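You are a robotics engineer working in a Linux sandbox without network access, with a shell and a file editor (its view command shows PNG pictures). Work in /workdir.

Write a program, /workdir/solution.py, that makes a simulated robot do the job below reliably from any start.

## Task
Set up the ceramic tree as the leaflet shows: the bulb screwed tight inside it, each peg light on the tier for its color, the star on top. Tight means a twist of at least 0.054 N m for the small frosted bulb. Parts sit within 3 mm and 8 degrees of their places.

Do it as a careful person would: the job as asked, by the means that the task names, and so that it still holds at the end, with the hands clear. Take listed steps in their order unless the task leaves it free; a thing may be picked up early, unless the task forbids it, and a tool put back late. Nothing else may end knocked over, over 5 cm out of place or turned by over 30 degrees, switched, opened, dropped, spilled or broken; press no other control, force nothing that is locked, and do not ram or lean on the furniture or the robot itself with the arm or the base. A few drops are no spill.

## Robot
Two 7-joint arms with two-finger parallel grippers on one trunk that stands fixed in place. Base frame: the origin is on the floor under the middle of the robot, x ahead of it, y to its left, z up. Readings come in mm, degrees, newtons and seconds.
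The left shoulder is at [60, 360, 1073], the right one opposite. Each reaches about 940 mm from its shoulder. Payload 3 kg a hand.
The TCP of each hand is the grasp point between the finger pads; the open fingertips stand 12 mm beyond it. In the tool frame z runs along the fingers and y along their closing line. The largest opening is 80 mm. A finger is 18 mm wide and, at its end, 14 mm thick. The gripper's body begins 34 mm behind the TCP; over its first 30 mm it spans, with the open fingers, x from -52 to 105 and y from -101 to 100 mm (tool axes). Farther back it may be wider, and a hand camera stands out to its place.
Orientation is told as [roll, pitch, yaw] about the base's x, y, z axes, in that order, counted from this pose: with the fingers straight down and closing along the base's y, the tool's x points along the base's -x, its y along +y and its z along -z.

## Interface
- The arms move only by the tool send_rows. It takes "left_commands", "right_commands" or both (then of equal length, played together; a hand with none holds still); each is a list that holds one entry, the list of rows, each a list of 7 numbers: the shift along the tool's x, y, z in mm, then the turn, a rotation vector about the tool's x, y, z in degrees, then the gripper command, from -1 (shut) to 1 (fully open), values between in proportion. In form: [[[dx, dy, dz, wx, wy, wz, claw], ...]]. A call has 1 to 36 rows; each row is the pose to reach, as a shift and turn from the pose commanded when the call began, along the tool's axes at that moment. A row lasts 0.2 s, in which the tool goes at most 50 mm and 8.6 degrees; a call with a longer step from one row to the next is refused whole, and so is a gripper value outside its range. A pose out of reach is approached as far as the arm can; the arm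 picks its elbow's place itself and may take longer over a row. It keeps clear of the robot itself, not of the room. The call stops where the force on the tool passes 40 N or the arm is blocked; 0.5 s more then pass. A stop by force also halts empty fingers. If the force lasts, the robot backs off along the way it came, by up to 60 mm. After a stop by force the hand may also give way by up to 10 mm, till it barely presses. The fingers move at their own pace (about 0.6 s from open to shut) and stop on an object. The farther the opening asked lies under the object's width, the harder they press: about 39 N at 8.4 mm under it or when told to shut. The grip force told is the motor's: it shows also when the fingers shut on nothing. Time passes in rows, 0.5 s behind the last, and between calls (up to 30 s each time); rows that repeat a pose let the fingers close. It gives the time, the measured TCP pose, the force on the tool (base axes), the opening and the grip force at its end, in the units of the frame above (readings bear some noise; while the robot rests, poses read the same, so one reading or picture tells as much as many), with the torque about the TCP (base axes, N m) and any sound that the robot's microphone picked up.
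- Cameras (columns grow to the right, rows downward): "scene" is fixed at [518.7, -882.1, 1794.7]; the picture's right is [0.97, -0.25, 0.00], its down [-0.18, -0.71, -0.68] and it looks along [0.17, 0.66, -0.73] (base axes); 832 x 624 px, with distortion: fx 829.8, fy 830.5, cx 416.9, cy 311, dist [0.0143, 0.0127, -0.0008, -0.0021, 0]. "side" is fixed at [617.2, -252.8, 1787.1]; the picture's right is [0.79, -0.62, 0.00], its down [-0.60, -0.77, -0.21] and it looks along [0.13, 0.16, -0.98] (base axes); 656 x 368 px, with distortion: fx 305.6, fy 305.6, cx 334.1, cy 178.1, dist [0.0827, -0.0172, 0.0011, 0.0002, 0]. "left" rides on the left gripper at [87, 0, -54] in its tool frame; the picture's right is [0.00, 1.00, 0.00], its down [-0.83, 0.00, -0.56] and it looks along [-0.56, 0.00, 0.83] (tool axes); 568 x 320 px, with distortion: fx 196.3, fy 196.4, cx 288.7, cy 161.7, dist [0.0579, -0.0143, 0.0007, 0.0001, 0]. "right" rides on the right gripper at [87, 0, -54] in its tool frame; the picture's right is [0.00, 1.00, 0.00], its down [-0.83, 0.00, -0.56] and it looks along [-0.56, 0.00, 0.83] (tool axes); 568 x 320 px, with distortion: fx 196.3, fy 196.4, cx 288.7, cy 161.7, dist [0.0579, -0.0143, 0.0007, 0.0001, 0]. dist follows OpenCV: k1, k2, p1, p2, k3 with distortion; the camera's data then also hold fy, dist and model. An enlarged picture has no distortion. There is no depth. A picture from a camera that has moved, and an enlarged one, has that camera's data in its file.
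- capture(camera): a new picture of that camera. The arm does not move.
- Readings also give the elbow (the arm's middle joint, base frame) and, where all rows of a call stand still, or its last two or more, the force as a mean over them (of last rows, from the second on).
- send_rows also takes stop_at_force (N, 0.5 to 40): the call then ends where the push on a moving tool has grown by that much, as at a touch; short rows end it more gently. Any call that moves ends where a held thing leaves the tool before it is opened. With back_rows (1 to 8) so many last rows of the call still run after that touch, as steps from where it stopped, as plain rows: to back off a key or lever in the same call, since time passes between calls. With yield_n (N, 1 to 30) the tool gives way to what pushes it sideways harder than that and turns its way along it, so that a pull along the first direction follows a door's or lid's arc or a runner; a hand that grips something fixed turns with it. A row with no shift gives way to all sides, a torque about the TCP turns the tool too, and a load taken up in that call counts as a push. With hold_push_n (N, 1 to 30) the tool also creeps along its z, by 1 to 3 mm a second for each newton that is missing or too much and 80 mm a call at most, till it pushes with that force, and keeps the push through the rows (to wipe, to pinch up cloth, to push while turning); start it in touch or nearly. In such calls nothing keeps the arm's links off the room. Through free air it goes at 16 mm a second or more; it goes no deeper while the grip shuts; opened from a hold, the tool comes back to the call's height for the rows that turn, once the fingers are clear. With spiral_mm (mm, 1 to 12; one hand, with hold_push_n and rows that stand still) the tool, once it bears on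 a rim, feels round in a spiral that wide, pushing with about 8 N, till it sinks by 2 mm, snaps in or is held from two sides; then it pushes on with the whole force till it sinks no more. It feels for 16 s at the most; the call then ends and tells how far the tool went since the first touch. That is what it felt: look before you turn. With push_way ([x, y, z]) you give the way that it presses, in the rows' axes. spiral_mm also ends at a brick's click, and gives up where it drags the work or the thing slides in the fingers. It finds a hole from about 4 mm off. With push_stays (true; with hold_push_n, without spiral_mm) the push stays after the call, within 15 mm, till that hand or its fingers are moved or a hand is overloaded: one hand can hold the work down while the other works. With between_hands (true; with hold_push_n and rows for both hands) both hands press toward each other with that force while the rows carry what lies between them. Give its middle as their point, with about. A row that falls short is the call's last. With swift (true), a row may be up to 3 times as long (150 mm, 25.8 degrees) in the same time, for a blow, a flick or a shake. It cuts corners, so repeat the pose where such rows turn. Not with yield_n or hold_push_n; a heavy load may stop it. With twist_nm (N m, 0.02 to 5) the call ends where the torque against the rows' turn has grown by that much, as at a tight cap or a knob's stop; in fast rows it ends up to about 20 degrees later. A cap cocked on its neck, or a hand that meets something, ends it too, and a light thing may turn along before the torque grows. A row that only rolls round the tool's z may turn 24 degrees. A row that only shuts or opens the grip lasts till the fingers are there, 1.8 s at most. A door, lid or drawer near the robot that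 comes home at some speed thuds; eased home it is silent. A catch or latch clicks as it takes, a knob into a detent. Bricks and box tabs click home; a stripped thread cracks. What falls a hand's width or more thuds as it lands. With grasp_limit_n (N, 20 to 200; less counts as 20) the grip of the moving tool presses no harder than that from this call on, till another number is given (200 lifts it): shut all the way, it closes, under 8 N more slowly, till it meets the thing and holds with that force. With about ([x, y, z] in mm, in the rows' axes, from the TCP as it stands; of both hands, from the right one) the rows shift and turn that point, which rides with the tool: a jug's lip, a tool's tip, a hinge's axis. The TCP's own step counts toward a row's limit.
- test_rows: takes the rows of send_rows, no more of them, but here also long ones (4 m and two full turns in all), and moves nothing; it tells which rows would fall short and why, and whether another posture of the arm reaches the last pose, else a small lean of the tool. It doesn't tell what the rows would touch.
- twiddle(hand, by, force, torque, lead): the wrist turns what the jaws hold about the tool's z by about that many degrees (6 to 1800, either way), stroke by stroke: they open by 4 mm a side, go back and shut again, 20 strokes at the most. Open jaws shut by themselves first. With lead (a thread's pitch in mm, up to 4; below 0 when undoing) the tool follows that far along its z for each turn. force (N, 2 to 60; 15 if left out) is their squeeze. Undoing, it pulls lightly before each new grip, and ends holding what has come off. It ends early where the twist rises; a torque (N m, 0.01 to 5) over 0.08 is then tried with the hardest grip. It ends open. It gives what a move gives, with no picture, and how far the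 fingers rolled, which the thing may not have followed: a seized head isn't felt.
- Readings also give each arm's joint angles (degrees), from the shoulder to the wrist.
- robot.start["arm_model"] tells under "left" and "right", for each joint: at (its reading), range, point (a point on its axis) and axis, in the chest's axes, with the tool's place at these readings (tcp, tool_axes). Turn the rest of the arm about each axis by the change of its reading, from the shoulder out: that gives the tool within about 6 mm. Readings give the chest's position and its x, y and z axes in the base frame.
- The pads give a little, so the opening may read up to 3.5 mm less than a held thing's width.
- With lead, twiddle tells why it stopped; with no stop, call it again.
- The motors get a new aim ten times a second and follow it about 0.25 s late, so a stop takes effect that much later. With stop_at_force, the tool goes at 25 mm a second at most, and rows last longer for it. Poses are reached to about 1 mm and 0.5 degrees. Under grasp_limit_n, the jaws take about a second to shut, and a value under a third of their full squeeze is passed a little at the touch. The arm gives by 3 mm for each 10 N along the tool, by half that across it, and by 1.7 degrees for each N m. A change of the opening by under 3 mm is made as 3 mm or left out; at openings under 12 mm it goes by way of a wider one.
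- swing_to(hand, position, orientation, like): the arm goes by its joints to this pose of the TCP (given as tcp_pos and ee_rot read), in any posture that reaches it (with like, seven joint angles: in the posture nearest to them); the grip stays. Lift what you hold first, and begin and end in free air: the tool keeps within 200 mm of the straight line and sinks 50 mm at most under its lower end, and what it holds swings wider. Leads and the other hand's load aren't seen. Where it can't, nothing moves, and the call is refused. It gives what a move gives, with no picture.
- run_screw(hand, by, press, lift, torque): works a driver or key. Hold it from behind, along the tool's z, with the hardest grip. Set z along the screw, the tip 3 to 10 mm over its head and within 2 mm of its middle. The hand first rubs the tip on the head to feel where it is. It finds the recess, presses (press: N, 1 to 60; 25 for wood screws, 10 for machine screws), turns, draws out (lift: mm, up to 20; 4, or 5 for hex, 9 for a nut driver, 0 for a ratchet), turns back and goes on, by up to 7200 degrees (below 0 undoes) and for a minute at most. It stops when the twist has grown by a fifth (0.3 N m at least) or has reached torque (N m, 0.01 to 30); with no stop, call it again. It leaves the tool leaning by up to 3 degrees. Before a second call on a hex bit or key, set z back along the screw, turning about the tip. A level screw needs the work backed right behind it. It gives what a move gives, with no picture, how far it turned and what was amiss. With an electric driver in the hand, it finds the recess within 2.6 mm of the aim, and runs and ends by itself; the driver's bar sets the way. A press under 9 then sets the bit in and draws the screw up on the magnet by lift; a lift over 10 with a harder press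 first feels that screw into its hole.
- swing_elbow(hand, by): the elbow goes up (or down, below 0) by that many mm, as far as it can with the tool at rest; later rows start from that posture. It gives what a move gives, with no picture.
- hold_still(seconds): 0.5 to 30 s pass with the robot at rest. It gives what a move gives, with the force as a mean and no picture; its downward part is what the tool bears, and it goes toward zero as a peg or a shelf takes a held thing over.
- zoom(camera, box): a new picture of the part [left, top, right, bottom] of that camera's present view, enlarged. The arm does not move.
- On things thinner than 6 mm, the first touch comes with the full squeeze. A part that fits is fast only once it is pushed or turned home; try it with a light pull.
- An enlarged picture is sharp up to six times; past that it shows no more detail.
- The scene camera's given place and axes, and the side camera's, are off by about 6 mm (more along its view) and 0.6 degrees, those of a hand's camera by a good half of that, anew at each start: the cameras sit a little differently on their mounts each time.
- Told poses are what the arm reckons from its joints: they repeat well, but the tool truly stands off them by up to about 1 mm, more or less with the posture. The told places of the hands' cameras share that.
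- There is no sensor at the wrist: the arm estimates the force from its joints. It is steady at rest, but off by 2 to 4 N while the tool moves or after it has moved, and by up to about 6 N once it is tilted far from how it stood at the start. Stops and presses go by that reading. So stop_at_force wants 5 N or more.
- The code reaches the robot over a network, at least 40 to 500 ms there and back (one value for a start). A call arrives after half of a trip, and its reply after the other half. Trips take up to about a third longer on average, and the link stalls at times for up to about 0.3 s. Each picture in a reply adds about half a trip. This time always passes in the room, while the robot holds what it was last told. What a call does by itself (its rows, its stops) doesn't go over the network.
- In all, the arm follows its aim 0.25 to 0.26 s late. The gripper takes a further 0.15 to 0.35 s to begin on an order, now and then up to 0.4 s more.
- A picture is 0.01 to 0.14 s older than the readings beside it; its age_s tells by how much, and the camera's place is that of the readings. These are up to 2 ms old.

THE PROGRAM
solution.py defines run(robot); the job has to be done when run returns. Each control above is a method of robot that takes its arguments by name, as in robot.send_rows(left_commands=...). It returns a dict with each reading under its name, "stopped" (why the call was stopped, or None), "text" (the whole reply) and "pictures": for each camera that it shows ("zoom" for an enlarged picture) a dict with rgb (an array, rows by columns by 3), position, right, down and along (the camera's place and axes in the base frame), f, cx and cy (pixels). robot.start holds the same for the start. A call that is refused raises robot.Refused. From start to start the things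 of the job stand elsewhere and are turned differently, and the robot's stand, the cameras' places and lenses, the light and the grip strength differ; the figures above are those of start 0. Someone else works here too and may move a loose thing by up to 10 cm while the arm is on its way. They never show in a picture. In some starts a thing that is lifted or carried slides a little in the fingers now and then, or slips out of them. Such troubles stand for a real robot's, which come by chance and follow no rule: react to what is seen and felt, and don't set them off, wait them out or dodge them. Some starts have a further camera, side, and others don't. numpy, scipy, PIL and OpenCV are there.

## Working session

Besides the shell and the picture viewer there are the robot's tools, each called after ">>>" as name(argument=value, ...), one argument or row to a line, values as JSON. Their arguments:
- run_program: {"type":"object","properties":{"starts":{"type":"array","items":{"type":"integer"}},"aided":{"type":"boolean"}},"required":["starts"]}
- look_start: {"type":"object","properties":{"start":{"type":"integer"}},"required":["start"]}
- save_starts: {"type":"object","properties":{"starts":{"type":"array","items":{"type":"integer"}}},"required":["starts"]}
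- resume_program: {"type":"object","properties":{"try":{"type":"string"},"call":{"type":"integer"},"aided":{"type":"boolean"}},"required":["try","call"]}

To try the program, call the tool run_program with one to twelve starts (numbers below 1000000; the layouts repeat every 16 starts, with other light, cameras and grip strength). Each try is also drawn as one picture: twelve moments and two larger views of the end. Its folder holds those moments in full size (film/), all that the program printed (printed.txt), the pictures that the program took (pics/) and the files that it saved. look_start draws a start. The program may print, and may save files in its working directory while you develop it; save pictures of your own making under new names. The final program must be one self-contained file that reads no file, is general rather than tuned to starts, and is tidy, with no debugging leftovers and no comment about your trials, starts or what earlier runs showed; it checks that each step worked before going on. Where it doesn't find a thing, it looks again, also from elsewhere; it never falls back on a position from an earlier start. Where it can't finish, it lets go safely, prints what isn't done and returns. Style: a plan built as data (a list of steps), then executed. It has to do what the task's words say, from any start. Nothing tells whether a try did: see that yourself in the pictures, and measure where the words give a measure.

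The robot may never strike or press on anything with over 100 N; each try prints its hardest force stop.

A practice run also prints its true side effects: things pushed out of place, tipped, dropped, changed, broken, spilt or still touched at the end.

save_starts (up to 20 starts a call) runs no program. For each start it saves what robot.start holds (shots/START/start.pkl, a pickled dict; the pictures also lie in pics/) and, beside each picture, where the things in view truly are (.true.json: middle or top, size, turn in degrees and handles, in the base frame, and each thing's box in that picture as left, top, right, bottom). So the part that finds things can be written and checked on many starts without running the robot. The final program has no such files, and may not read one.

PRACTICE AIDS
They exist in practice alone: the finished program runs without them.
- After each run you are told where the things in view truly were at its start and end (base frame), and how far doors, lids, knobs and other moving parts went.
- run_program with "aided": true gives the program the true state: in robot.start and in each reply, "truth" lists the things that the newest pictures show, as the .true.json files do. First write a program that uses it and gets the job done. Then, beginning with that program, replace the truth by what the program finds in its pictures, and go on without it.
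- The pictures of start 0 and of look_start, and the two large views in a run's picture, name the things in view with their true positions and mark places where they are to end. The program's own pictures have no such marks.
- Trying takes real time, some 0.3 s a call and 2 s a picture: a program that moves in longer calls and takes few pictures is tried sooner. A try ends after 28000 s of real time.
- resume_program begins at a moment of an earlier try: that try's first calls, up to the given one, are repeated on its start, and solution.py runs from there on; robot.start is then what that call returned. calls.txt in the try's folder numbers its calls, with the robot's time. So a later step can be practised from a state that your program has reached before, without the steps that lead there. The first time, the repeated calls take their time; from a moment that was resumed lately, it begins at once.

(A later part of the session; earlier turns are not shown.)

```bash
cd /workdir; cat src/c_search.py
```

```text
# ------------------------------------------------------------------------------------------------ searching

LOOKS_LIKE = {"yellow": ("yellow", "star", "bulb"), "brass": ("yellow", "star"), "white": ("stand", "tree"),
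              "red": ("red",), "blue": ("blue",)}


class Evidence:
    """What some pictures tell about new parts, given the parts that are known already."""

    def __init__(self, views, known):
        self.views = views
        self.stencils = [(part.kind, view, view.stencil(part.hulls(), 2)) for part in known for view in views]
        self.stencils += [("fingers", view, view.stencil(view.fingers(), 3)) for view in views]

    def covered(self, view, kinds=None):
        layers = [mask for kind, owner, mask in self.stencils if owner is view and (kinds is None or kind in kinds)]
        return np.max(layers, axis=0) if layers else np.zeros(view.size, np.uint8)

    def support(self, colour, balls):
        """How fully the balls lie in patches of the colour (0 to 1), and in how many pictures that could be told."""
        total, count = np.zeros(balls.shape[:-1]), np.zeros(balls.shape[:-1])
        for view in self.views:
            pixels = view.project(balls[..., :3])
            fill = view.sample(view.thickness(colour), pixels) / view.scale(balls[..., :3]) / balls[..., 3]
            telling = view.sample(self.covered(view, LOOKS_LIKE[colour]), pixels) == 0
            telling &= (view.sample(self.covered(view), pixels) == 0) | (fill > 0.3)
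            total += np.where(telling, np.minimum(fill, 1), 0)
            count += telling
        return total, count

    def score(self, shape, poses):
        """How well the shape at each of the poses is borne out (0 to 1)."""
        scores = []
        for colour, cores in shape.cores:
            centres = carry(poses, cores[:, :3])
            balls = np.concatenate([centres, np.broadcast_to(cores[:, 3:], centres.shape[:-1] + (1,))], axis=-1)
            total, count = (values.mean(-1) for values in self.support(colour, balls))
            scores.append(total / (np.maximum(count, min(2, len(self.views))) + 0.15))
        return np.min(scores, axis=0)

    def seeds(self, shape, heights):
        """Places where the thickest spot of such a shape may be."""
        colour, cores = shape.cores[0]
        radius, places = cores[:, 3].max(), []
        for view in self.views:
            thickness = view.thickness(colour)
            crest = (thickness > 0.93 * ndimage.maximum_filter(thickness, 5)) & (thickness > 1.5)
            rows, columns = np.nonzero(crest & (self.covered(view, LOOKS_LIKE[colour]) == 0))
            _, chosen = np.unique(rows // 3 * 10000 + columns // 3, return_index=True)
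            rows, columns = rows[chosen], columns[chosen]
            rays = view.rays(np.c_[columns, rows])
            points = view.eye + rays[:, None] * ((heights - view.eye[2]) / rays[:, 2:])[..., None]
            size = thickness[rows, columns][:, None] / view.scale(points) / radius
            places.append(points[(size > 0.55) & (size < 2.4) & (rays[:, 2:] < 0)])
        places = np.vstack(places)
        total, count = self.support(colour, balls_at(places, radius))
        merit = total / (np.maximum(count, min(2, len(self.views))) + 0.5)
        order = np.argsort(-merit)
        order = order[merit[order] > 0.4]
        _, chosen = np.unique(np.round(places[order] / 3), axis=0, return_index=True)
        return places[order[np.sort(chosen)]]


def attitudes(kind):
    """The ways a part may stand or lie, each with a small handicap if it is an unusual one."""
    spins = range(0, 180, 15) if kind == "star" else [0]
    options = [(frame(yaw=spin), 0.0) for spin in spins]
    for tilt, handicap in ((30, 0.1), (60, 0.1), (90, 0.03), (105, 0.05)):
        options += [(frame(pitch=tilt, yaw=way) @ frame(yaw=90), handicap) for way in range(0, 360, 15)]
    poses, handicaps = zip(*options)
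    return np.array(poses), np.array(handicaps)


def search(kind, count, views, known, table, floors):
    """Up to `count` small parts of this kind in the pictures that rest between two heights over the table."""
    shape, found = SHAPES[kind], []
    turns, handicaps = attitudes(kind)
    turns = turns @ frame(-shape.middle * UP)
    drops = lowest_point(turns, shape.balls) - table
    heights = np.arange(floors[0] - drops.max(), floors[1] - drops.min(), 1.5)
    while len(found) < count:
        evidence = Evidence(views, known + found)
        seeds = evidence.seeds(shape, heights)[:16000 // len(turns)]
        rests = seeds[:, 2:] + drops
        seed, turn = np.nonzero((rests > floors[0]) & (rests < floors[1]))
        if not len(seed):
            break
        poses = shifted(turns[turn], seeds[seed])
        scores = evidence.score(shape, poses) - handicaps[turn]
        if scores.max() < 0.5:
            break
        order = np.argsort(-scores)
        _, firsts = np.unique(tilt_of(poses[order]).round(), return_index=True)
        options = []
        for k in order[np.sort(firsts)]:
            if scores[k] > scores.max() - 0.2 and all(merit < scores[k] + 0.9 for merit, _ in options):
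                part = Part(kind, poses[k])
                part.pose, agreed = fit_resting(views, part, known + found, table, 4, 3.5)
                options.append((scores[k] + agreed, part))
        merit, part = max(options, key=lambda option: option[0])
        if merit < 1:
            break
        found.append(part)
    return found


def search_near(views, part, others, table):
    """A stand-in for the part where close views show it, if it has moved a little; None if they don't show it."""
    if part.kind in BIG_PARTS:
        edges, offsets = edges_of(part, views, others), lattice((18, 2), (18, 2), (0, 1))
        results = [best_shift(views, edges, part.pose @ frame(yaw=turn), offsets, 1.5)
                   for turn in np.arange(-15, 15, 2.5)]
        return Part(part.kind, max(results, key=lambda result: result[0])[1])
    floor = part.lowest() - table
    known = [other for other in others if other is not part]
    return next(iter(search(part.kind, 1, views, known, table, (-3, floor + 30))), None)


def hole_darkness(views, tree):
    """How dark the places of the tree's holes are against the glaze round them."""
    total = 0.0
    for view, tier in itertools.product(views, TIERS[:3]):
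        mouths = carry(tree, tier.mouths())
        outward = unit(mouths - place_of(tree) - tier.hole_height * UP)
        mouths = mouths[np.sum(outward * unit(view.eye - mouths), axis=1) > -0.1]
        light = view.rgb[..., 1]
        inside = view.sample(light, view.project(mouths[:, None] + ring(1, -1, 4))).mean(1)
        around = view.sample(light, view.project(mouths[:, None] + ring(5.3, 0, 10)))
        total += np.nansum(np.clip(1 - inside / (np.sort(around, axis=1)[:, 2] + 0.01), 0, 0.5))
    return total


def search_tree(views, foot_heights, known):
    """The tree, found by its green body and then by its rims; None if the pictures don't show it."""
    eyes = np.mean([view.eye for view in views], axis=0)
    spots = lattice((500, 10), (700, 10), (0, 1)) + [eyes[0] + 200, eyes[1], np.mean(foot_heights)]
    body = np.vstack([ring(45, 45, 6), ring(30, 90, 5), ring(15, 135, 4), [[0, 0, 175]]])
    seen = np.array([view.sample(cv2.blur(view.mask("green").astype(np.float32), (15, 15)),
                                 view.project(spots[:, None] + body)) for view in views])
    green = np.nansum(seen, axis=(0, 2)) / (np.isfinite(seen).sum((0, 2)) + len(body))
    if green.max() < 0.2:
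        return None
    spot = spots[green > 0.9 * green.max()].mean(0)
    views = [views[k] for k in np.argsort(-np.nansum(seen[:, np.argmax(green)], axis=1))[:3]]
    offsets = np.vstack([lattice((24, 3), (24, 3), (0, 1)) + (height - spot[2]) * UP for height in foot_heights])

    def edges(view, pose):
        for colour, points, normals in rim_edges(view, Part("tree", pose), np.zeros(view.size, np.uint8)):
            yield colour, points[::3], normals[::3]

    _, pose = max((best_shift(views, edges, frame(spot, yaw=yaw), offsets, 2.5) for yaw in range(0, 180, 5)),
                  key=lambda result: result[0])
    tree = Part("tree", pose)
    pose, agreed = fit_resting(views, tree, known, foot_heights[0], 4, 3.5)
    pose = max((pose, pose @ frame(yaw=180)), key=lambda option: hole_darkness(views, option))
    return Part("tree", pose) if agreed > 0.45 else None


def search_stand(views, foot_heights):
    """The stand, found by its ring of red dots; None if the pictures don't show it."""
    cell, size, border = 2.5, np.array([400, 560]), 24
    corner = np.r_[np.mean([view.eye for view in views], axis=0)[:2] + [200, 0] - cell * size / 2, 0]
    specks = [cv2.morphologyEx(view.contrast("red"), cv2.MORPH_TOPHAT, np.ones((9, 9), np.uint8)) for view in views]
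    specks = [cv2.GaussianBlur(cv2.dilate(np.clip(image / 0.2 - 0.4, 0, 1), None), (0, 0), 1) for image in specks]
    square = np.float32([[0, 0], [1, 0], [1, 1], [0, 1]]) * 60 + size / 2
    options = []
    for height in foot_heights:
        points = corner + np.c_[square * cell, np.full(4, height + STAND_DOTS[0, 2])]
        plan = sum(cv2.warpPerspective(image, cv2.getPerspectiveTransform(
            np.float32(view.project(points)), np.float32(square)), tuple(size)) for view, image in zip(views, specks))
        plan = np.sqrt(plan.T.clip(max=3))
        for yaw in np.arange(0, 30, 2.5):
            starts = np.round(carry(frame(yaw=yaw), STAND_DOTS)[:, :2] / cell).astype(int) + border
            score = sum(plan[x:x + size[0] - 2 * border, y:y + size[1] - 2 * border] for x, y in starts)
            best = np.add(np.unravel_index(np.argmax(score), score.shape), border)
            options.append((score.max() / len(STAND_DOTS), frame(corner + [*best * cell, height], yaw=yaw)))
    score, pose = max(options, key=lambda option: option[0])
    stand = Part("stand", pose)
    stand.pose, _ = fit_resting(views, stand, (), pose[2, 3], 3, 2.5)
    return stand if score > 1 else None


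class Board:
    """A flat wooden board with a raised block on it."""

    def __init__(self, pose, half, block_shift, block_half):
        self.pose, self.half = pose, half
        self.filling = np.vstack([slab(half, BOARD_LOW), slab(block_half, BOARD_HIGH) + [block_shift, 0, 0, 0]])

    def balls(self):
        return balls_at(carry(self.pose, self.filling[:, :3]), self.filling[:, 3])


def slab(half, top):
    """Balls that fill a slab."""
    def grid(inset, step):
        spans = [np.linspace(inset - side, side - inset, int(2 * side / step) + 2) for side in half]
        return np.array([(x, y, top - inset) for x in spans[0] for y in spans[1]])

    edge = grid(2, 3.0)
    edge = edge[np.any(np.abs(edge[:, :2]) > half - 2.1, axis=1)]
    return np.vstack([balls_at(edge, 2.6), balls_at(grid(8, 8.0), 8.5)])


class Ground:
    """The table top and the wooden boards on it, from what the pictures show between the parts."""
    CELL = 2.0

    def __init__(self, views, parts, height):
        self.height, self.far_end = height, 0.0
        middles = np.array([part.middle for part in parts])
        self.corner = middles[:, :2].min(0) - 220
        counts = ((middles[:, :2].max(0) + 220 - self.corner) / self.CELL).astype(int)
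        self.top = self.outline(self.share(views, parts, "table", counts, 0) > 0.6)
        self.boards = [self.board(pose, half, parts) for pose, half in self.rectangles(views, parts)]

    def share(self, views, parts, colour, counts, rise):
        """For each cell, the share of the pictures with a free view of it that show it in this colour."""
        cells = self.corner + self.CELL * np.stack(np.mgrid[:counts[0], :counts[1]], axis=-1)
        points, evidence = np.dstack([cells, np.full(counts, self.height + rise)]), Evidence(views, parts)
        votes = np.array([view.sample(np.where(evidence.covered(view), np.nan, view.mask(colour)), view.project(points))
                          for view in views])
        return np.nansum(votes, axis=0) / np.maximum(np.isfinite(votes).sum(0), 1)

    def outline(self, bare):
        """For each cell, how far it lies inside the table's edge."""
        labels, _ = ndimage.label(ndimage.binary_opening(bare, iterations=4))
        largest = labels == np.argmax(np.bincount(labels[labels > 0]))
        top = cv2.fillConvexPoly(np.zeros(bare.shape, np.uint8), cv2.convexHull(cv2.findNonZero(np.uint8(largest))), 1)
        return ndimage.distance_transform_edt(np.pad(top, 1))[1:-1, 1:-1] * self.CELL

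    def rectangles(self, views, parts):
        """Yields the pose and the half size of each large patch of wood on the table."""
        wood = self.share(views, parts, "wood", self.top.shape, BOARD_LOW) > 0.7
        labels, count = ndimage.label(ndimage.binary_opening(wood, iterations=2) & (self.top > 3))
        for label in range(1, count + 1):
            cells = self.corner + self.CELL * np.argwhere(labels == label)
            if len(cells) * self.CELL ** 2 > 12000:
                middle, size, turn = cv2.minAreaRect(cells.astype(np.float32))
                yield frame([*middle, 0], yaw=turn + 90 * (size[0] < size[1])), np.sort(size)[::-1] / 2 + 1

    @staticmethod
    def board(pose, half, parts):
        """The tree's board, with the star's block at one end, or else the pegs' board."""
        stars = [carry(inv(pose), part.middle) for part in parts if part.kind == "star"]
        if stars and np.all(np.abs(stars[0][:2]) < half):
            return Board(pose, half, np.sign(stars[0][0]) * (half[0] - 31), np.array([21, 83]))
        return Board(pose, half, 0, half - 13)

    def update(self, views, parts):
        """Notes how far back the parts show that there is room, and where the boards are if they are seen whole."""
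        self.far_end = max(self.far_end, *(part.middle[0] + 85 for part in parts))
        for (pose, half), board in itertools.product(self.rectangles(views, parts), self.boards):
            if np.abs(half - board.half).max() < 5 and norm(place_of(pose) - place_of(board.pose)) < 130:
                turn = wrapped(yaw_of(pose) - yaw_of(board.pose), 180)
                board.pose = frame(place_of(pose), yaw=yaw_of(board.pose) + turn)

    def balls(self):
        return np.vstack([np.zeros((1, 4))] + [board.balls() for board in self.boards]) + [0, 0, self.height, 0]

    def inside(self, points):
        """How far the points lie inside the table's edge."""
        cells = (np.atleast_2d(points)[:, :2] - self.corner) / self.CELL
        return ndimage.map_coordinates(self.top, cells.T, order=1)
```

```bash
cd /workdir; cp -r src src_037; cp solution.py tmp/sol_037_clean.py; python3 - <<'EOF'
import ast,re,collections
s=open('solution.py').read();t=ast.parse(s)
names=set()
for n in ast.walk(t):
    if isinstance(n,(ast.FunctionDef,ast.ClassDef)): names.add(n.name)
    if isinstance(n,(ast.Import,ast.ImportFrom)): names|={a.asname or a.name for a in n.names}
for n in t.body:
    if isinstance(n,ast.Assign):
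        for x in ast.walk(n.targets[0]):
            if isinstance(x,ast.Name): names.add(x.id)
print([n for n in sorted(names) if len(re.findall(r'\b'+re.escape(n)+r'\b',s))<2])
EOF
md5sum solution.py
```

```text
[]
7d057e99def7a88f68f19768b9a6ecfd  solution.py
```

>>> run_program(
  starts=[5000,5001,5002,5003,5004,5005,5006,5007,5008,5009,5010,5011],
  aided=false,
)

```text
start 5000: the program ran to its end; ended at 989 s after 480 calls; force stops 0; side effects: none; picture: runs/037_start5000/film.png
truly, at the start (base frame, mm): white tree stand middle [856.0, -1.0, 774.0], turned 4.0 degrees; green ceramic tree middle [775.0, 211.0, 857.0], turned -96.0 degrees; red peg light middle [614.0, -68.0, 769.0], turned 115.0 degrees; red peg light middle [768.0, -98.0, 769.0], turned 8.0 degrees; red peg light middle [640.0, -153.0, 769.0], turned -114.0 degrees; red peg light middle [730.0, -213.0, 780.0], turned -180.0 degrees; red peg light middle [726.0, -72.0, 769.0], turned 53.0 degrees; yellow peg light middle [580.0, -290.0, 769.0], turned -95.0 degrees; yellow peg light middle [780.0, -213.0, 780.0], turned -180.0 degrees; yellow peg light middle [647.0, -306.0, 769.0], turned -95.0 degrees; yellow peg light middle [730.0, -263.0, 780.0], turned -180.0 degrees; blue peg light middle [552.0, -117.0, 769.0], turned 53.0 degrees; blue peg light middle [651.0, 22.0, 769.0], turned -177.0 degrees; blue peg light middle [780.0, -263.0, 780.0], turned -180.0 degrees; gold tree star middle [622.0, 181.0, 791.0], turned -96.0 degrees; small frosted bulb middle [649.0, 127.0, 770.0], turned 15.0 degrees
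truly, at the end (base frame, mm): white tree stand middle [708.0, -2.0, 774.0], turned -4.0 degrees; green ceramic tree middle [708.0, -1.0, 882.0], turned 175.0 degrees; red peg light middle [636.0, 27.0, 830.0], turned 41.0 degrees; red peg light middle [657.0, -62.0, 830.0], turned -55.0 degrees; red peg light middle [784.0, 16.0, 830.0], turned 93.0 degrees; red peg light middle [748.0, -69.0, 830.0], turned -161.0 degrees; red peg light middle [714.0, 75.0, 830.0], turned 19.0 degrees; yellow peg light middle [752.0, 35.0, 876.0], turned -160.0 degrees; yellow peg light middle [664.0, -40.0, 876.0], turned -170.0 degrees; yellow peg light middle [670.0, 42.0, 876.0], turned 155.0 degrees; yellow peg light middle [745.0, -47.0, 876.0], turned -153.0 degrees; blue peg light middle [672.0, -19.0, 920.0], turned -11.0 degrees; blue peg light middle [711.0, 36.0, 920.0], turned 133.0 degrees; blue peg light middle [740.0, -25.0, 920.0], turned -138.0 degrees; gold tree star middle [708.0, -2.0, 999.0], turned 175.0 degrees; small frosted bulb middle [708.0, -2.0, 811.0], turned 134.0 degrees
Could not set the stand within reach: the bulb part is not where it was.
The tree is set up.

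start 5001: the program ran to its end; ended at 1068 s after 527 calls; force stops 0; side effects: none; picture: runs/037_start5001/film.png
truly, at the start (base frame, mm): white tree stand middle [865.0, -87.0, 774.0], turned -93.0 degrees; green ceramic tree middle [781.0, 161.0, 857.0], turned 84.0 degrees; red peg light middle [746.0, -202.0, 769.0], turned -140.0 degrees; red peg light middle [758.0, -204.0, 756.0], turned -13.0 degrees; red peg light middle [623.0, -375.0, 769.0], turned 60.0 degrees; red peg light middle [725.0, -320.0, 780.0], turned 180.0 degrees; red peg light middle [610.0, -201.0, 769.0], turned 60.0 degrees; yellow peg light middle [682.0, -54.0, 769.0], turned 110.0 degrees; yellow peg light middle [775.0, -320.0, 780.0], turned 180.0 degrees; yellow peg light middle [644.0, -118.0, 769.0], turned -42.0 degrees; yellow peg light middle [725.0, -370.0, 780.0], turned 180.0 degrees; blue peg light middle [760.0, -20.0, 769.0], turned 69.0 degrees; blue peg light middle [558.0, -156.0, 769.0], turned -35.0 degrees; blue peg light middle [775.0, -370.0, 780.0], turned 180.0 degrees; gold tree star middle [664.0, 131.0, 791.0], turned -97.0 degrees; small frosted bulb middle [685.0, 346.0, 761.0], turned -108.0 degrees
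truly, at the end (base frame, mm): white tree stand middle [642.0, -28.0, 774.0], turned -120.0 degrees; green ceramic tree middle [641.0, -28.0, 882.0], turned -90.0 degrees; red peg light middle [618.0, -102.0, 830.0], turned -141.0 degrees; red peg light middle [705.0, -74.0, 830.0], turned 23.0 degrees; red peg light middle [705.0, 18.0, 830.0], turned -53.0 degrees; red peg light middle [564.0, -28.0, 830.0], turned 76.0 degrees; red peg light middle [618.0, 46.0, 830.0], turned -82.0 degrees; yellow peg light middle [601.0, -68.0, 876.0], turned 51.0 degrees; yellow peg light middle [601.0, 13.0, 876.0], turned 150.0 degrees; yellow peg light middle [683.0, 13.0, 876.0], turned -162.0 degrees; yellow peg light middle [683.0, -69.0, 876.0], turned -135.0 degrees; blue peg light middle [661.0, 6.0, 920.0], turned 69.0 degrees; blue peg light middle [661.0, -61.0, 920.0], turned -21.0 degrees; blue peg light middle [603.0, -27.0, 920.0], turned 79.0 degrees; gold tree star middle [642.0, -28.0, 999.0], turned -90.0 degrees; small frosted bulb middle [642.0, -28.0, 811.0], turned 109.0 degrees
The tree is set up.

start 5002: the program ran to its end; ended at 990 s after 496 calls; force stops 0; side effects: none; picture: runs/037_start5002/film.png
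truly, at the start (base frame, mm): white tree stand middle [842.0, 88.0, 774.0], turned -177.0 degrees; green ceramic tree middle [758.0, 373.0, 857.0], turned -69.0 degrees; red peg light middle [619.0, 33.0, 769.0], turned 11.0 degrees; red peg light middle [584.0, -206.0, 769.0], turned -72.0 degrees; red peg light middle [607.0, -1.0, 769.0], turned 115.0 degrees; red peg light middle [715.0, -113.0, 780.0], turned 178.0 degrees; red peg light middle [565.0, 141.0, 769.0], turned 4.0 degrees; yellow peg light middle [622.0, -243.0, 769.0], turned 26.0 degrees; yellow peg light middle [765.0, -115.0, 780.0], turned 178.0 degrees; yellow peg light middle [679.0, 93.0, 769.0], turned -157.0 degrees; yellow peg light middle [713.0, -163.0, 780.0], turned 178.0 degrees; blue peg light middle [713.0, 35.0, 769.0], turned -58.0 degrees; blue peg light middle [565.0, 27.0, 769.0], turned 67.0 degrees; blue peg light middle [763.0, -165.0, 780.0], turned 178.0 degrees; gold tree star middle [680.0, 259.0, 791.0], turned -68.0 degrees; small frosted bulb middle [590.0, 361.0, 762.0], turned -164.0 degrees
truly, at the end (base frame, mm): white tree stand middle [724.0, 86.0, 774.0], turned 91.0 degrees; green ceramic tree middle [726.0, 87.0, 882.0], turned 151.0 degrees; red peg light middle [671.0, 142.0, 830.0], turned -95.0 degrees; red peg light middle [735.0, 8.0, 830.0], turned 160.0 degrees; red peg light middle [762.0, 155.0, 830.0], turned -65.0 degrees; red peg light middle [655.0, 52.0, 830.0], turned 129.0 degrees; red peg light middle [802.0, 72.0, 830.0], turned -112.0 degrees; yellow peg light middle [741.0, 30.0, 876.0], turned 44.0 degrees; yellow peg light middle [709.0, 141.0, 876.0], turned 104.0 degrees; yellow peg light middle [669.0, 70.0, 876.0],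 turned -171.0 degrees; yellow peg light middle [780.0, 102.0, 876.0], turned 59.0 degrees; blue peg light middle [744.0, 120.0, 920.0], turned -101.0 degrees; blue peg light middle [686.0, 85.0, 920.0], turned 69.0 degrees; blue peg light middle [745.0, 53.0, 920.0], turned -165.0 degrees; gold tree star middle [725.0, 86.0, 999.0], turned -29.0 degrees; small frosted bulb middle [724.0, 86.0, 811.0], turned -29.0 degrees
The tree is set up.

start 5003: the program ran to its end; ended at 945 s after 456 calls; force stops 0; side effects: none; picture: runs/037_start5003/film.png
truly, at the start (base frame, mm): white tree stand middle [858.0, 59.0, 774.0], turned -91.0 degrees; green ceramic tree middle [772.0, 293.0, 857.0], turned -84.0 degrees; red peg light middle [734.0, -13.0, 769.0], turned 104.0 degrees; red peg light middle [627.0, -258.0, 769.0], turned -110.0 degrees; red peg light middle [679.0, -61.0, 769.0], turned 155.0 degrees; red peg light middle [725.0, -170.0, 780.0], turned 180.0 degrees; red peg light middle [570.0, 55.0, 769.0], turned -96.0 degrees; yellow peg light middle [822.0, -287.0, 769.0], turned -120.0 degrees; yellow peg light middle [775.0, -170.0, 780.0], turned 180.0 degrees; yellow peg light middle [718.0, -67.0, 769.0], turned -4.0 degrees; yellow peg light middle [725.0, -220.0, 780.0], turned -180.0 degrees; blue peg light middle [763.0, -37.0, 769.0], turned 38.0 degrees; blue peg light middle [804.0, -57.0, 769.0], turned 129.0 degrees; blue peg light middle [775.0, -220.0, 780.0], turned -180.0 degrees; gold tree star middle [628.0, 234.0, 791.0], turned -84.0 degrees; small frosted bulb middle [703.0, 97.0, 761.0], turned -50.0 degrees
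truly, at the end (base frame, mm): white tree stand middle [770.0, 91.0, 774.0], turned -112.0 degrees; green ceramic tree middle [769.0, 90.0, 882.0], turned -112.0 degrees; red peg light middle [720.0, 30.0, 830.0], turned 110.0 degrees; red peg light middle [811.0, 23.0, 830.0], turned -49.0 degrees; red peg light middle [698.0, 119.0, 830.0], turned 158.0 degrees; red peg light middle [846.0, 108.0, 830.0], turned -46.0 degrees; red peg light middle [776.0, 167.0, 830.0], turned -86.0 degrees; yellow peg light middle [748.0, 143.0, 876.0], turned 138.0 degrees; yellow peg light middle [792.0, 36.0, 876.0], turned -68.0 degrees; yellow peg light middle [823.0, 112.0, 876.0], turned 117.0 degrees; yellow peg light middle [717.0, 67.0, 876.0], turned -120.0 degrees; blue peg light middle [801.0, 113.0, 920.0], turned -151.0 degrees; blue peg light middle [734.0, 104.0, 920.0], turned 40.0 degrees; blue peg light middle [775.0, 51.0, 920.0], turned -163.0 degrees; gold tree star middle [770.0, 89.0, 999.0], turned -112.0 degrees; small frosted bulb middle [770.0, 91.0, 811.0], turned 176.0 degrees
The tree is set up.

start 5004: the program ran to its end; ended at 808 s after 439 calls; force stops 0; side effects: none; picture: runs/037_start5004/film.png
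truly, at the start (base frame, mm): white tree stand middle [829.0, 50.0, 774.0], turned -72.0 degrees; green ceramic tree middle [751.0, 294.0, 857.0], turned -112.0 degrees; red peg light middle [656.0, -67.0, 769.0], turned -98.0 degrees; red peg light middle [639.0, 77.0, 769.0], turned -30.0 degrees; red peg light middle [586.0, -156.0, 769.0], turned 67.0 degrees; red peg light middle [725.0, -170.0, 780.0], turned 180.0 degrees; red peg light middle [675.0, 101.0, 769.0], turned 8.0 degrees; yellow peg light middle [561.0, -126.0, 769.0], turned -128.0 degrees; yellow peg light middle [775.0, -170.0, 780.0], turned 180.0 degrees; yellow peg light middle [669.0, 28.0, 769.0], turned 88.0 degrees; yellow peg light middle [725.0, -220.0, 780.0], turned -180.0 degrees; blue peg light middle [676.0, -13.0, 769.0], turned -37.0 degrees; blue peg light middle [617.0, -78.0, 769.0], turned 139.0 degrees; blue peg light middle [775.0, -220.0, 780.0], turned -180.0 degrees; gold tree star middle [619.0, 298.0, 791.0], turned -110.0 degrees; small frosted bulb middle [593.0, 427.0, 761.0], turned 162.0 degrees
truly, at the end (base frame, mm): white tree stand middle [773.0, 83.0, 774.0], turned -94.0 degrees; green ceramic tree middle [775.0, 84.0, 882.0], turned 116.0 degrees; red peg light middle [829.0, 28.0, 830.0], turned 66.0 degrees; red peg light middle [844.0, 118.0, 830.0], turned 162.0 degrees; red peg light middle [738.0, 14.0, 830.0], turned 32.0 degrees; red peg light middle [697.0, 96.0, 830.0], turned 68.0 degrees; red peg light middle [763.0, 160.0, 830.0], turned -86.0 degrees; yellow peg light middle [793.0, 138.0, 876.0], turned -131.0 degrees; yellow peg light middle [755.0, 28.0, 876.0], turned 163.0 degrees; yellow peg light middle [719.0, 102.0,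 876.0], turned 77.0 degrees; yellow peg light middle [829.0, 65.0, 876.0], turned 40.0 degrees; blue peg light middle [742.0, 105.0, 920.0], turned -130.0 degrees; blue peg light middle [809.0, 101.0, 920.0], turned 60.0 degrees; blue peg light middle [772.0, 45.0, 920.0], turned -169.0 degrees; gold tree star middle [774.0, 83.0, 999.0], turned -64.0 degrees; small frosted bulb middle [773.0, 83.0, 811.0], turned -75.0 degrees
The tree is set up.

start 5005: the program ran to its end; ended at 882 s after 485 calls; force stops 0; side effects: none; picture: runs/037_start5005/film.png
truly, at the start (base frame, mm): white tree stand middle [856.0, 62.0, 774.0], turned 0.0 degrees; green ceramic tree middle [748.0, 315.0, 857.0], turned -162.0 degrees; red peg light middle [650.0, 144.0, 769.0], turned 121.0 degrees; red peg light middle [710.0, -23.0, 769.0], turned 53.0 degrees; red peg light middle [676.0, -299.0, 769.0], turned 159.0 degrees; red peg light middle [733.0, -157.0, 780.0], turned -175.0 degrees; red peg light middle [608.0, -154.0, 769.0], turned -169.0 degrees; yellow peg light middle [660.0, 66.0, 769.0], turned -15.0 degrees; yellow peg light middle [783.0, -153.0, 780.0], turned -175.0 degrees; yellow peg light middle [717.0, 90.0, 769.0], turned -101.0 degrees; yellow peg light middle [737.0, -207.0, 780.0], turned -175.0 degrees; blue peg light middle [646.0, 22.0, 769.0], turned 150.0 degrees; blue peg light middle [669.0, -38.0, 769.0], turned -106.0 degrees; blue peg light middle [787.0, -203.0, 780.0], turned -175.0 degrees; gold tree star middle [608.0, 278.0, 791.0], turned -93.0 degrees; small frosted bulb middle [703.0, 171.0, 761.0], turned -174.0 degrees
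truly, at the end (base frame, mm): white tree stand middle [769.0, 81.0, 774.0], turned -94.0 degrees; green ceramic tree middle [767.0, 83.0, 882.0], turned -124.0 degrees; red peg light middle [706.0, 34.0, 830.0], turned -170.0 degrees; red peg light middle [795.0, 8.0, 830.0], turned 118.0 degrees; red peg light middle [846.0, 84.0, 830.0], turned -70.0 degrees; red peg light middle [703.0, 126.0, 830.0], turned -166.0 degrees; red peg light middle [790.0, 157.0, 830.0], turned 16.0 degrees; yellow peg light middle [825.0, 93.0, 876.0], turned 131.0 degrees; yellow peg light middle [758.0, 139.0, 876.0], turned 23.0 degrees; yellow peg light middle [779.0, 25.0, 876.0], turned 44.0 degrees; yellow peg light middle [711.0, 71.0, 876.0], turned 103.0 degrees; blue peg light middle [736.0, 104.0, 920.0], turned 41.0 degrees; blue peg light middle [803.0, 99.0, 920.0], turned 101.0 degrees; blue peg light middle [765.0, 43.0, 920.0], turned -165.0 degrees; gold tree star middle [768.0, 82.0, 999.0], turned -124.0 degrees; small frosted bulb middle [769.0, 81.0, 811.0], turned 148.0 degrees
The tree is set up.

start 5006: the program ran to its end; ended at 1168 s after 519 calls; force stops 0; side effects: none; picture: runs/037_start5006/film.png
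truly, at the start (base frame, mm): white tree stand middle [854.0, 27.0, 774.0], turned 89.0 degrees; green ceramic tree middle [738.0, 301.0, 857.0], turned 11.0 degrees; red peg light middle [898.0, -121.0, 769.0], turned -150.0 degrees; red peg light middle [708.0, 17.0, 769.0], turned -13.0 degrees; red peg light middle [716.0, -53.0, 769.0], turned -14.0 degrees; red peg light middle [725.0, -170.0, 780.0], turned 180.0 degrees; red peg light middle [758.0, 115.0, 769.0], turned -179.0 degrees; yellow peg light middle [701.0, 85.0, 769.0], turned 36.0 degrees; yellow peg light middle [775.0, -170.0, 780.0], turned 180.0 degrees; yellow peg light middle [826.0, 128.0, 769.0], turned 84.0 degrees; yellow peg light middle [725.0, -220.0, 780.0], turned 180.0 degrees; blue peg light middle [568.0, 55.0, 769.0], turned 44.0 degrees; blue peg light middle [674.0, -48.0, 769.0], turned 168.0 degrees; blue peg light middle [775.0, -220.0, 780.0], turned 180.0 degrees; gold tree star middle [601.0, 223.0, 791.0], turned -91.0 degrees; small frosted bulb middle [592.0, 97.0, 761.0], turned -114.0 degrees
truly, at the end (base frame, mm): white tree stand middle [740.0, 58.0, 774.0], turned 53.0 degrees; green ceramic tree middle [740.0, 58.0, 882.0], turned -131.0 degrees; red peg light middle [674.0, 17.0, 830.0], turned -95.0 degrees; red peg light middle [819.0, 50.0, 830.0], turned -71.0 degrees; red peg light middle [682.0, 108.0, 830.0], turned -99.0 degrees; red peg light middle [758.0, -19.0, 830.0], turned -34.0 degrees; red peg light middle [771.0, 129.0, 830.0], turned 21.0 degrees; yellow peg light middle [737.0, 115.0, 876.0], turned -34.0 degrees; yellow peg light middle [683.0, 53.0, 876.0], turned 132.0 degrees; yellow peg light middle [745.0, -1.0, 876.0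], turned -152.0 degrees; yellow peg light middle [798.0, 61.0, 876.0], turned 56.0 degrees; blue peg light middle [712.0, 83.0, 920.0], turned -86.0 degrees; blue peg light middle [778.0, 70.0, 920.0], turned -54.0 degrees; blue peg light middle [734.0, 19.0, 920.0], turned -161.0 degrees; gold tree star middle [741.0, 57.0, 999.0], turned -131.0 degrees; small frosted bulb middle [740.0, 58.0, 811.0], turned 158.0 degrees
The tree is set up.

start 5007: the program ran to its end; ended at 1277 s after 543 calls; force stops 0; side effects: none; picture: runs/037_start5007/film.png
truly, at the start (base frame, mm): white tree stand middle [863.0, 14.0, 774.0], turned 144.0 degrees; green ceramic tree middle [763.0, 255.0, 857.0], turned -83.0 degrees; red peg light middle [579.0, 75.0, 769.0], turned -168.0 degrees; red peg light middle [740.0, 49.0, 769.0], turned 25.0 degrees; red peg light middle [672.0, -93.0, 769.0], turned 73.0 degrees; red peg light middle [725.0, -220.0, 780.0], turned 180.0 degrees; red peg light middle [640.0, -78.0, 756.0], turned -152.0 degrees; yellow peg light middle [706.0, 40.0, 769.0], turned 6.0 degrees; yellow peg light middle [775.0, -220.0, 780.0], turned 180.0 degrees; yellow peg light middle [679.0, -57.0, 769.0], turned -83.0 degrees; yellow peg light middle [725.0, -270.0, 780.0], turned -180.0 degrees; blue peg light middle [651.0, -56.0, 769.0], turned -47.0 degrees; blue peg light middle [776.0, -118.0, 769.0], turned -57.0 degrees; blue peg light middle [775.0, -270.0, 780.0], turned -180.0 degrees; gold tree star middle [620.0, 193.0, 791.0], turned -83.0 degrees; small frosted bulb middle [567.0, 237.0, 761.0], turned 156.0 degrees
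truly, at the end (base frame, mm): white tree stand middle [732.0, 44.0, 774.0], turned 122.0 degrees; green ceramic tree middle [733.0, 42.0, 882.0], turned 3.0 degrees; red peg light middle [660.0, 16.0, 830.0], turned -73.0 degrees; red peg light middle [808.0, 23.0, 830.0], turned 116.0 degrees; red peg light middle [737.0, -34.0, 830.0], turned 121.0 degrees; red peg light middle [684.0, 104.0, 830.0], turned 46.0 degrees; red peg light middle [776.0, 109.0, 830.0], turned -96.0 degrees; yellow peg light middle [772.0, 86.0, 876.0], turned 143.0 degrees; yellow peg light middle [776.0, 5.0, 876.0], turned -27.0 degrees; yellow peg light middle [690.0, 83.0, 876.0], turned 172.0 degrees; yellow peg light middle [694.0, 1.0, 876.0], turned 138.0 degrees; blue peg light middle [766.0, 65.0, 920.0], turned -134.0 degrees; blue peg light middle [699.0, 62.0, 920.0], turned -159.0 degrees; blue peg light middle [735.0, 5.0, 920.0], turned 139.0 degrees; gold tree star middle [733.0, 44.0, 999.0], turned -177.0 degrees; small frosted bulb middle [732.0, 44.0, 811.0], turned 111.0 degrees
The tree is set up.

start 5008: the program ran to its end; ended at 1113 s after 508 calls; force stops 0; side effects: none; picture: runs/037_start5008/film.png
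truly, at the start (base frame, mm): white tree stand middle [854.0, 13.0, 774.0], turned 37.0 degrees; green ceramic tree middle [774.0, 255.0, 857.0], turned -95.0 degrees; red peg light middle [592.0, -281.0, 769.0], turned 43.0 degrees; red peg light middle [748.0, -351.0, 769.0], turned -145.0 degrees; red peg light middle [851.0, -75.0, 756.0], turned -147.0 degrees; red peg light middle [719.0, -204.0, 780.0], turned 178.0 degrees; red peg light middle [840.0, -322.0, 769.0], turned 21.0 degrees; yellow peg light middle [587.0, -190.0, 769.0], turned 150.0 degrees; yellow peg light middle [769.0, -206.0, 780.0], turned 178.0 degrees; yellow peg light middle [681.0, -65.0, 769.0], turned -172.0 degrees; yellow peg light middle [717.0, -254.0, 780.0], turned 178.0 degrees; blue peg light middle [661.0, -21.0, 769.0], turned 113.0 degrees; blue peg light middle [573.0, -105.0, 756.0], turned -122.0 degrees; blue peg light middle [767.0, -256.0, 780.0], turned 178.0 degrees; gold tree star middle [622.0, 222.0, 791.0], turned -95.0 degrees; small frosted bulb middle [637.0, 363.0, 770.0], turned 170.0 degrees
truly, at the end (base frame, mm): white tree stand middle [669.0, 55.0, 774.0], turned -92.0 degrees; green ceramic tree middle [671.0, 56.0, 882.0], turned 119.0 degrees; red peg light middle [727.0, 1.0, 830.0], turned -107.0 degrees; red peg light middle [656.0, 131.0, 830.0], turned 113.0 degrees; red peg light middle [636.0, -16.0, 830.0], turned 62.0 degrees; red peg light middle [593.0, 65.0, 830.0], turned 74.0 degrees; red peg light middle [738.0, 92.0, 830.0], turned -132.0 degrees; yellow peg light middle [654.0, -1.0, 876.0], turned 104.0 degrees; yellow peg light middle [686.0, 111.0, 876.0], turned 78.0 degrees; yellow peg light middle [614.0, 71.0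, 876.0], turned 125.0 degrees; yellow peg light middle [726.0, 39.0, 876.0], turned -102.0 degrees; blue peg light middle [704.0, 73.0, 920.0], turned -172.0 degrees; blue peg light middle [637.0, 75.0, 920.0], turned -168.0 degrees; blue peg light middle [669.0, 16.0, 920.0], turned 124.0 degrees; gold tree star middle [670.0, 55.0, 999.0], turned -61.0 degrees; small frosted bulb middle [669.0, 55.0, 811.0], turned -137.0 degrees
The tree is set up.

start 5009: the program ran to its end; ended at 998 s after 476 calls; force stops 0; side effects: none; picture: runs/037_start5009/film.png
truly, at the start (base frame, mm): white tree stand middle [822.0, -43.0, 774.0], turned -84.0 degrees; green ceramic tree middle [735.0, 166.0, 857.0], turned 4.0 degrees; red peg light middle [617.0, -314.0, 769.0], turned -92.0 degrees; red peg light middle [649.0, -37.0, 769.0], turned -86.0 degrees; red peg light middle [571.0, -127.0, 769.0], turned 128.0 degrees; red peg light middle [725.0, -220.0, 780.0], turned 180.0 degrees; red peg light middle [741.0, -367.0, 769.0], turned -122.0 degrees; yellow peg light middle [617.0, -218.0, 769.0], turned -130.0 degrees; yellow peg light middle [775.0, -220.0, 780.0], turned 180.0 degrees; yellow peg light middle [836.0, -315.0, 769.0], turned 54.0 degrees; yellow peg light middle [725.0, -270.0, 780.0], turned -180.0 degrees; blue peg light middle [644.0, -8.0, 769.0], turned 164.0 degrees; blue peg light middle [658.0, -91.0, 769.0], turned 94.0 degrees; blue peg light middle [775.0, -270.0, 780.0], turned -180.0 degrees; gold tree star middle [601.0, 177.0, 791.0], turned -92.0 degrees; small frosted bulb middle [612.0, 344.0, 762.0], turned 52.0 degrees
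truly, at the end (base frame, mm): white tree stand middle [640.0, 22.0, 774.0], turned -109.0 degrees; green ceramic tree middle [641.0, 23.0, 882.0], turned -169.0 degrees; red peg light middle [709.0, 59.0, 830.0], turned 49.0 degrees; red peg light middle [608.0, -49.0, 830.0], turned -133.0 degrees; red peg light middle [626.0, 98.0, 830.0], turned -28.0 degrees; red peg light middle [563.0, 32.0, 830.0], turned 69.0 degrees; red peg light middle [698.0, -32.0, 830.0], turned -1.0 degrees; yellow peg light middle [608.0, -26.0, 876.0], turned -173.0 degrees; yellow peg light middle [593.0, 55.0, 876.0], turned 139.0 degrees; yellow peg light middle [689.0, -11.0, 876.0], turned 111.0 degrees; yellow peg light middle [673.0, 69.0, 876.0], turned 101.0 degrees; blue peg light middle [678.0, 9.0, 920.0], turned 176.0 degrees; blue peg light middle [611.0, -4.0, 920.0], turned 60.0 degrees; blue peg light middle [634.0, 60.0, 920.0], turned 130.0 degrees; gold tree star middle [641.0, 22.0, 999.0], turned -169.0 degrees; small frosted bulb middle [640.0, 22.0, 811.0], turned -172.0 degrees
Could not set the yellow pegs into their tier: the yellow part slipped out of the fingers.
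The tree is set up.

start 5010: the program ran to its end; ended at 954 s after 483 calls; force stops 0; side effects: none; picture: runs/037_start5010/film.png
truly, at the start (base frame, mm): white tree stand middle [873.0, 47.0, 774.0], turned -17.0 degrees; green ceramic tree middle [745.0, 286.0, 857.0], turned -78.0 degrees; red peg light middle [836.0, -261.0, 769.0], turned 83.0 degrees; red peg light middle [764.0, -17.0, 769.0], turned -102.0 degrees; red peg light middle [577.0, -229.0, 769.0], turned 66.0 degrees; red peg light middle [746.0, -168.0, 780.0], turned -179.0 degrees; red peg light middle [616.0, 2.0, 769.0], turned -13.0 degrees; yellow peg light middle [616.0, -153.0, 769.0], turned 53.0 degrees; yellow peg light middle [796.0, -167.0, 780.0], turned -179.0 degrees; yellow peg light middle [663.0, -55.0, 756.0], turned 6.0 degrees; yellow peg light middle [747.0, -218.0, 780.0], turned -179.0 degrees; blue peg light middle [598.0, -82.0, 769.0], turned 178.0 degrees; blue peg light middle [600.0, 117.0, 769.0], turned -108.0 degrees; blue peg light middle [797.0, -217.0, 780.0], turned -179.0 degrees; gold tree star middle [627.0, 239.0, 791.0], turned -84.0 degrees; small frosted bulb middle [569.0, 188.0, 761.0], turned -118.0 degrees
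truly, at the end (base frame, mm): white tree stand middle [715.0, 86.0, 774.0], turned -36.0 degrees; green ceramic tree middle [715.0, 86.0, 882.0], turned -126.0 degrees; red peg light middle [741.0, 11.0, 830.0], turned 131.0 degrees; red peg light middle [654.0, 39.0, 830.0], turned -142.0 degrees; red peg light middle [794.0, 86.0, 830.0], turned 171.0 degrees; red peg light middle [740.0, 160.0, 830.0], turned 118.0 degrees; red peg light middle [653.0, 131.0, 830.0], turned -34.0 degrees; yellow peg light middle [773.0, 95.0, 876.0], turned 154.0 degrees; yellow peg light middle [726.0, 28.0, 876.0], turned -80.0 degrees; yellow peg light middle [707.0, 143.0, 876.0], turned 102.0 degrees; yellow peg light middle [659.0, 76.0, 876.0], turned 108.0 degrees; blue peg light middle [752.0, 101.0, 920.0], turned 66.0 degrees; blue peg light middle [685.0, 108.0, 920.0], turned -159.0 degrees; blue peg light middle [712.0, 46.0, 920.0], turned -155.0 degrees; gold tree star middle [716.0, 85.0, 999.0], turned -126.0 degrees; small frosted bulb middle [715.0, 86.0, 811.0], turned 155.0 degrees
The tree is set up.

start 5011: the program ran to its end; ended at 1577 s after 681 calls; force stops 0; side effects: none; picture: runs/037_start5011/film.png
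truly, at the start (base frame, mm): white tree stand middle [848.0, 74.0, 774.0], turned -133.0 degrees; green ceramic tree middle [782.0, 289.0, 857.0], turned -102.0 degrees; red peg light middle [647.0, -208.0, 769.0], turned 59.0 degrees; red peg light middle [819.0, -268.0, 769.0], turned 103.0 degrees; red peg light middle [656.0, 4.0, 769.0], turned -15.0 degrees; red peg light middle [725.0, -120.0, 780.0], turned 180.0 degrees; red peg light middle [645.0, -256.0, 769.0], turned -9.0 degrees; yellow peg light middle [719.0, 99.0, 769.0], turned 109.0 degrees; yellow peg light middle [775.0, -120.0, 780.0], turned 180.0 degrees; yellow peg light middle [562.0, 82.0, 769.0], turned 164.0 degrees; yellow peg light middle [725.0, -170.0, 780.0], turned 180.0 degrees; blue peg light middle [577.0, -110.0, 769.0], turned 147.0 degrees; blue peg light middle [603.0, 21.0, 769.0], turned -71.0 degrees; blue peg light middle [775.0, -170.0, 780.0], turned 180.0 degrees; gold tree star middle [619.0, 281.0, 791.0], turned -89.0 degrees; small frosted bulb middle [616.0, 197.0, 761.0], turned -66.0 degrees
truly, at the end (base frame, mm): white tree stand middle [703.0, 118.0, 774.0], turned 179.0 degrees; green ceramic tree middle [705.0, 118.0, 882.0], turned 117.0 degrees; red peg light middle [773.0, 154.0, 830.0], turned -169.0 degrees; red peg light middle [669.0, 48.0, 830.0], turned 93.0 degrees; red peg light middle [627.0, 129.0, 830.0], turned -104.0 degrees; red peg light middle [691.0, 194.0, 830.0], turned 46.0 degrees; red peg light middle [760.0, 63.0, 830.0], turned -174.0 degrees; yellow peg light middle [686.0, 62.0, 876.0], turned 92.0 degrees; yellow peg light middle [721.0, 173.0, 876.0], turned 87.0 degrees; yellow peg light middle [649.0, 135.0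, 876.0], turned 139.0 degrees; yellow peg light middle [759.0, 100.0, 876.0], turned 41.0 degrees; blue peg light middle [738.0, 136.0, 920.0], turned 70.0 degrees; blue peg light middle [671.0, 138.0, 920.0], turned -103.0 degrees; blue peg light middle [702.0, 79.0, 920.0], turned 179.0 degrees; gold tree star middle [704.0, 117.0, 999.0], turned -62.0 degrees; small frosted bulb middle [703.0, 118.0, 811.0], turned 123.0 degrees
Could not look closely at the parts that lie: the bulb part is not where it was.
Could not set the yellow pegs into their tier: the yellow part can't be picked up.
Could not set the tree on the stand: the stand part is not where it was.
Could not set the tree on the stand: the stand part is not where it was.
Could not set the tree on the stand: the stand part is not where it was.
Could not set the tree on the stand: the stand part is not where it was.
Could not set the tree on the stand: the stand part is not where it was.
Could not set the tree on the stand: the stand part is not where it was.
Could not set the tree on the stand: the stand part is not where it was.
Could not set the tree on the stand: the stand part is not where it was.
The tree is set up.
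```

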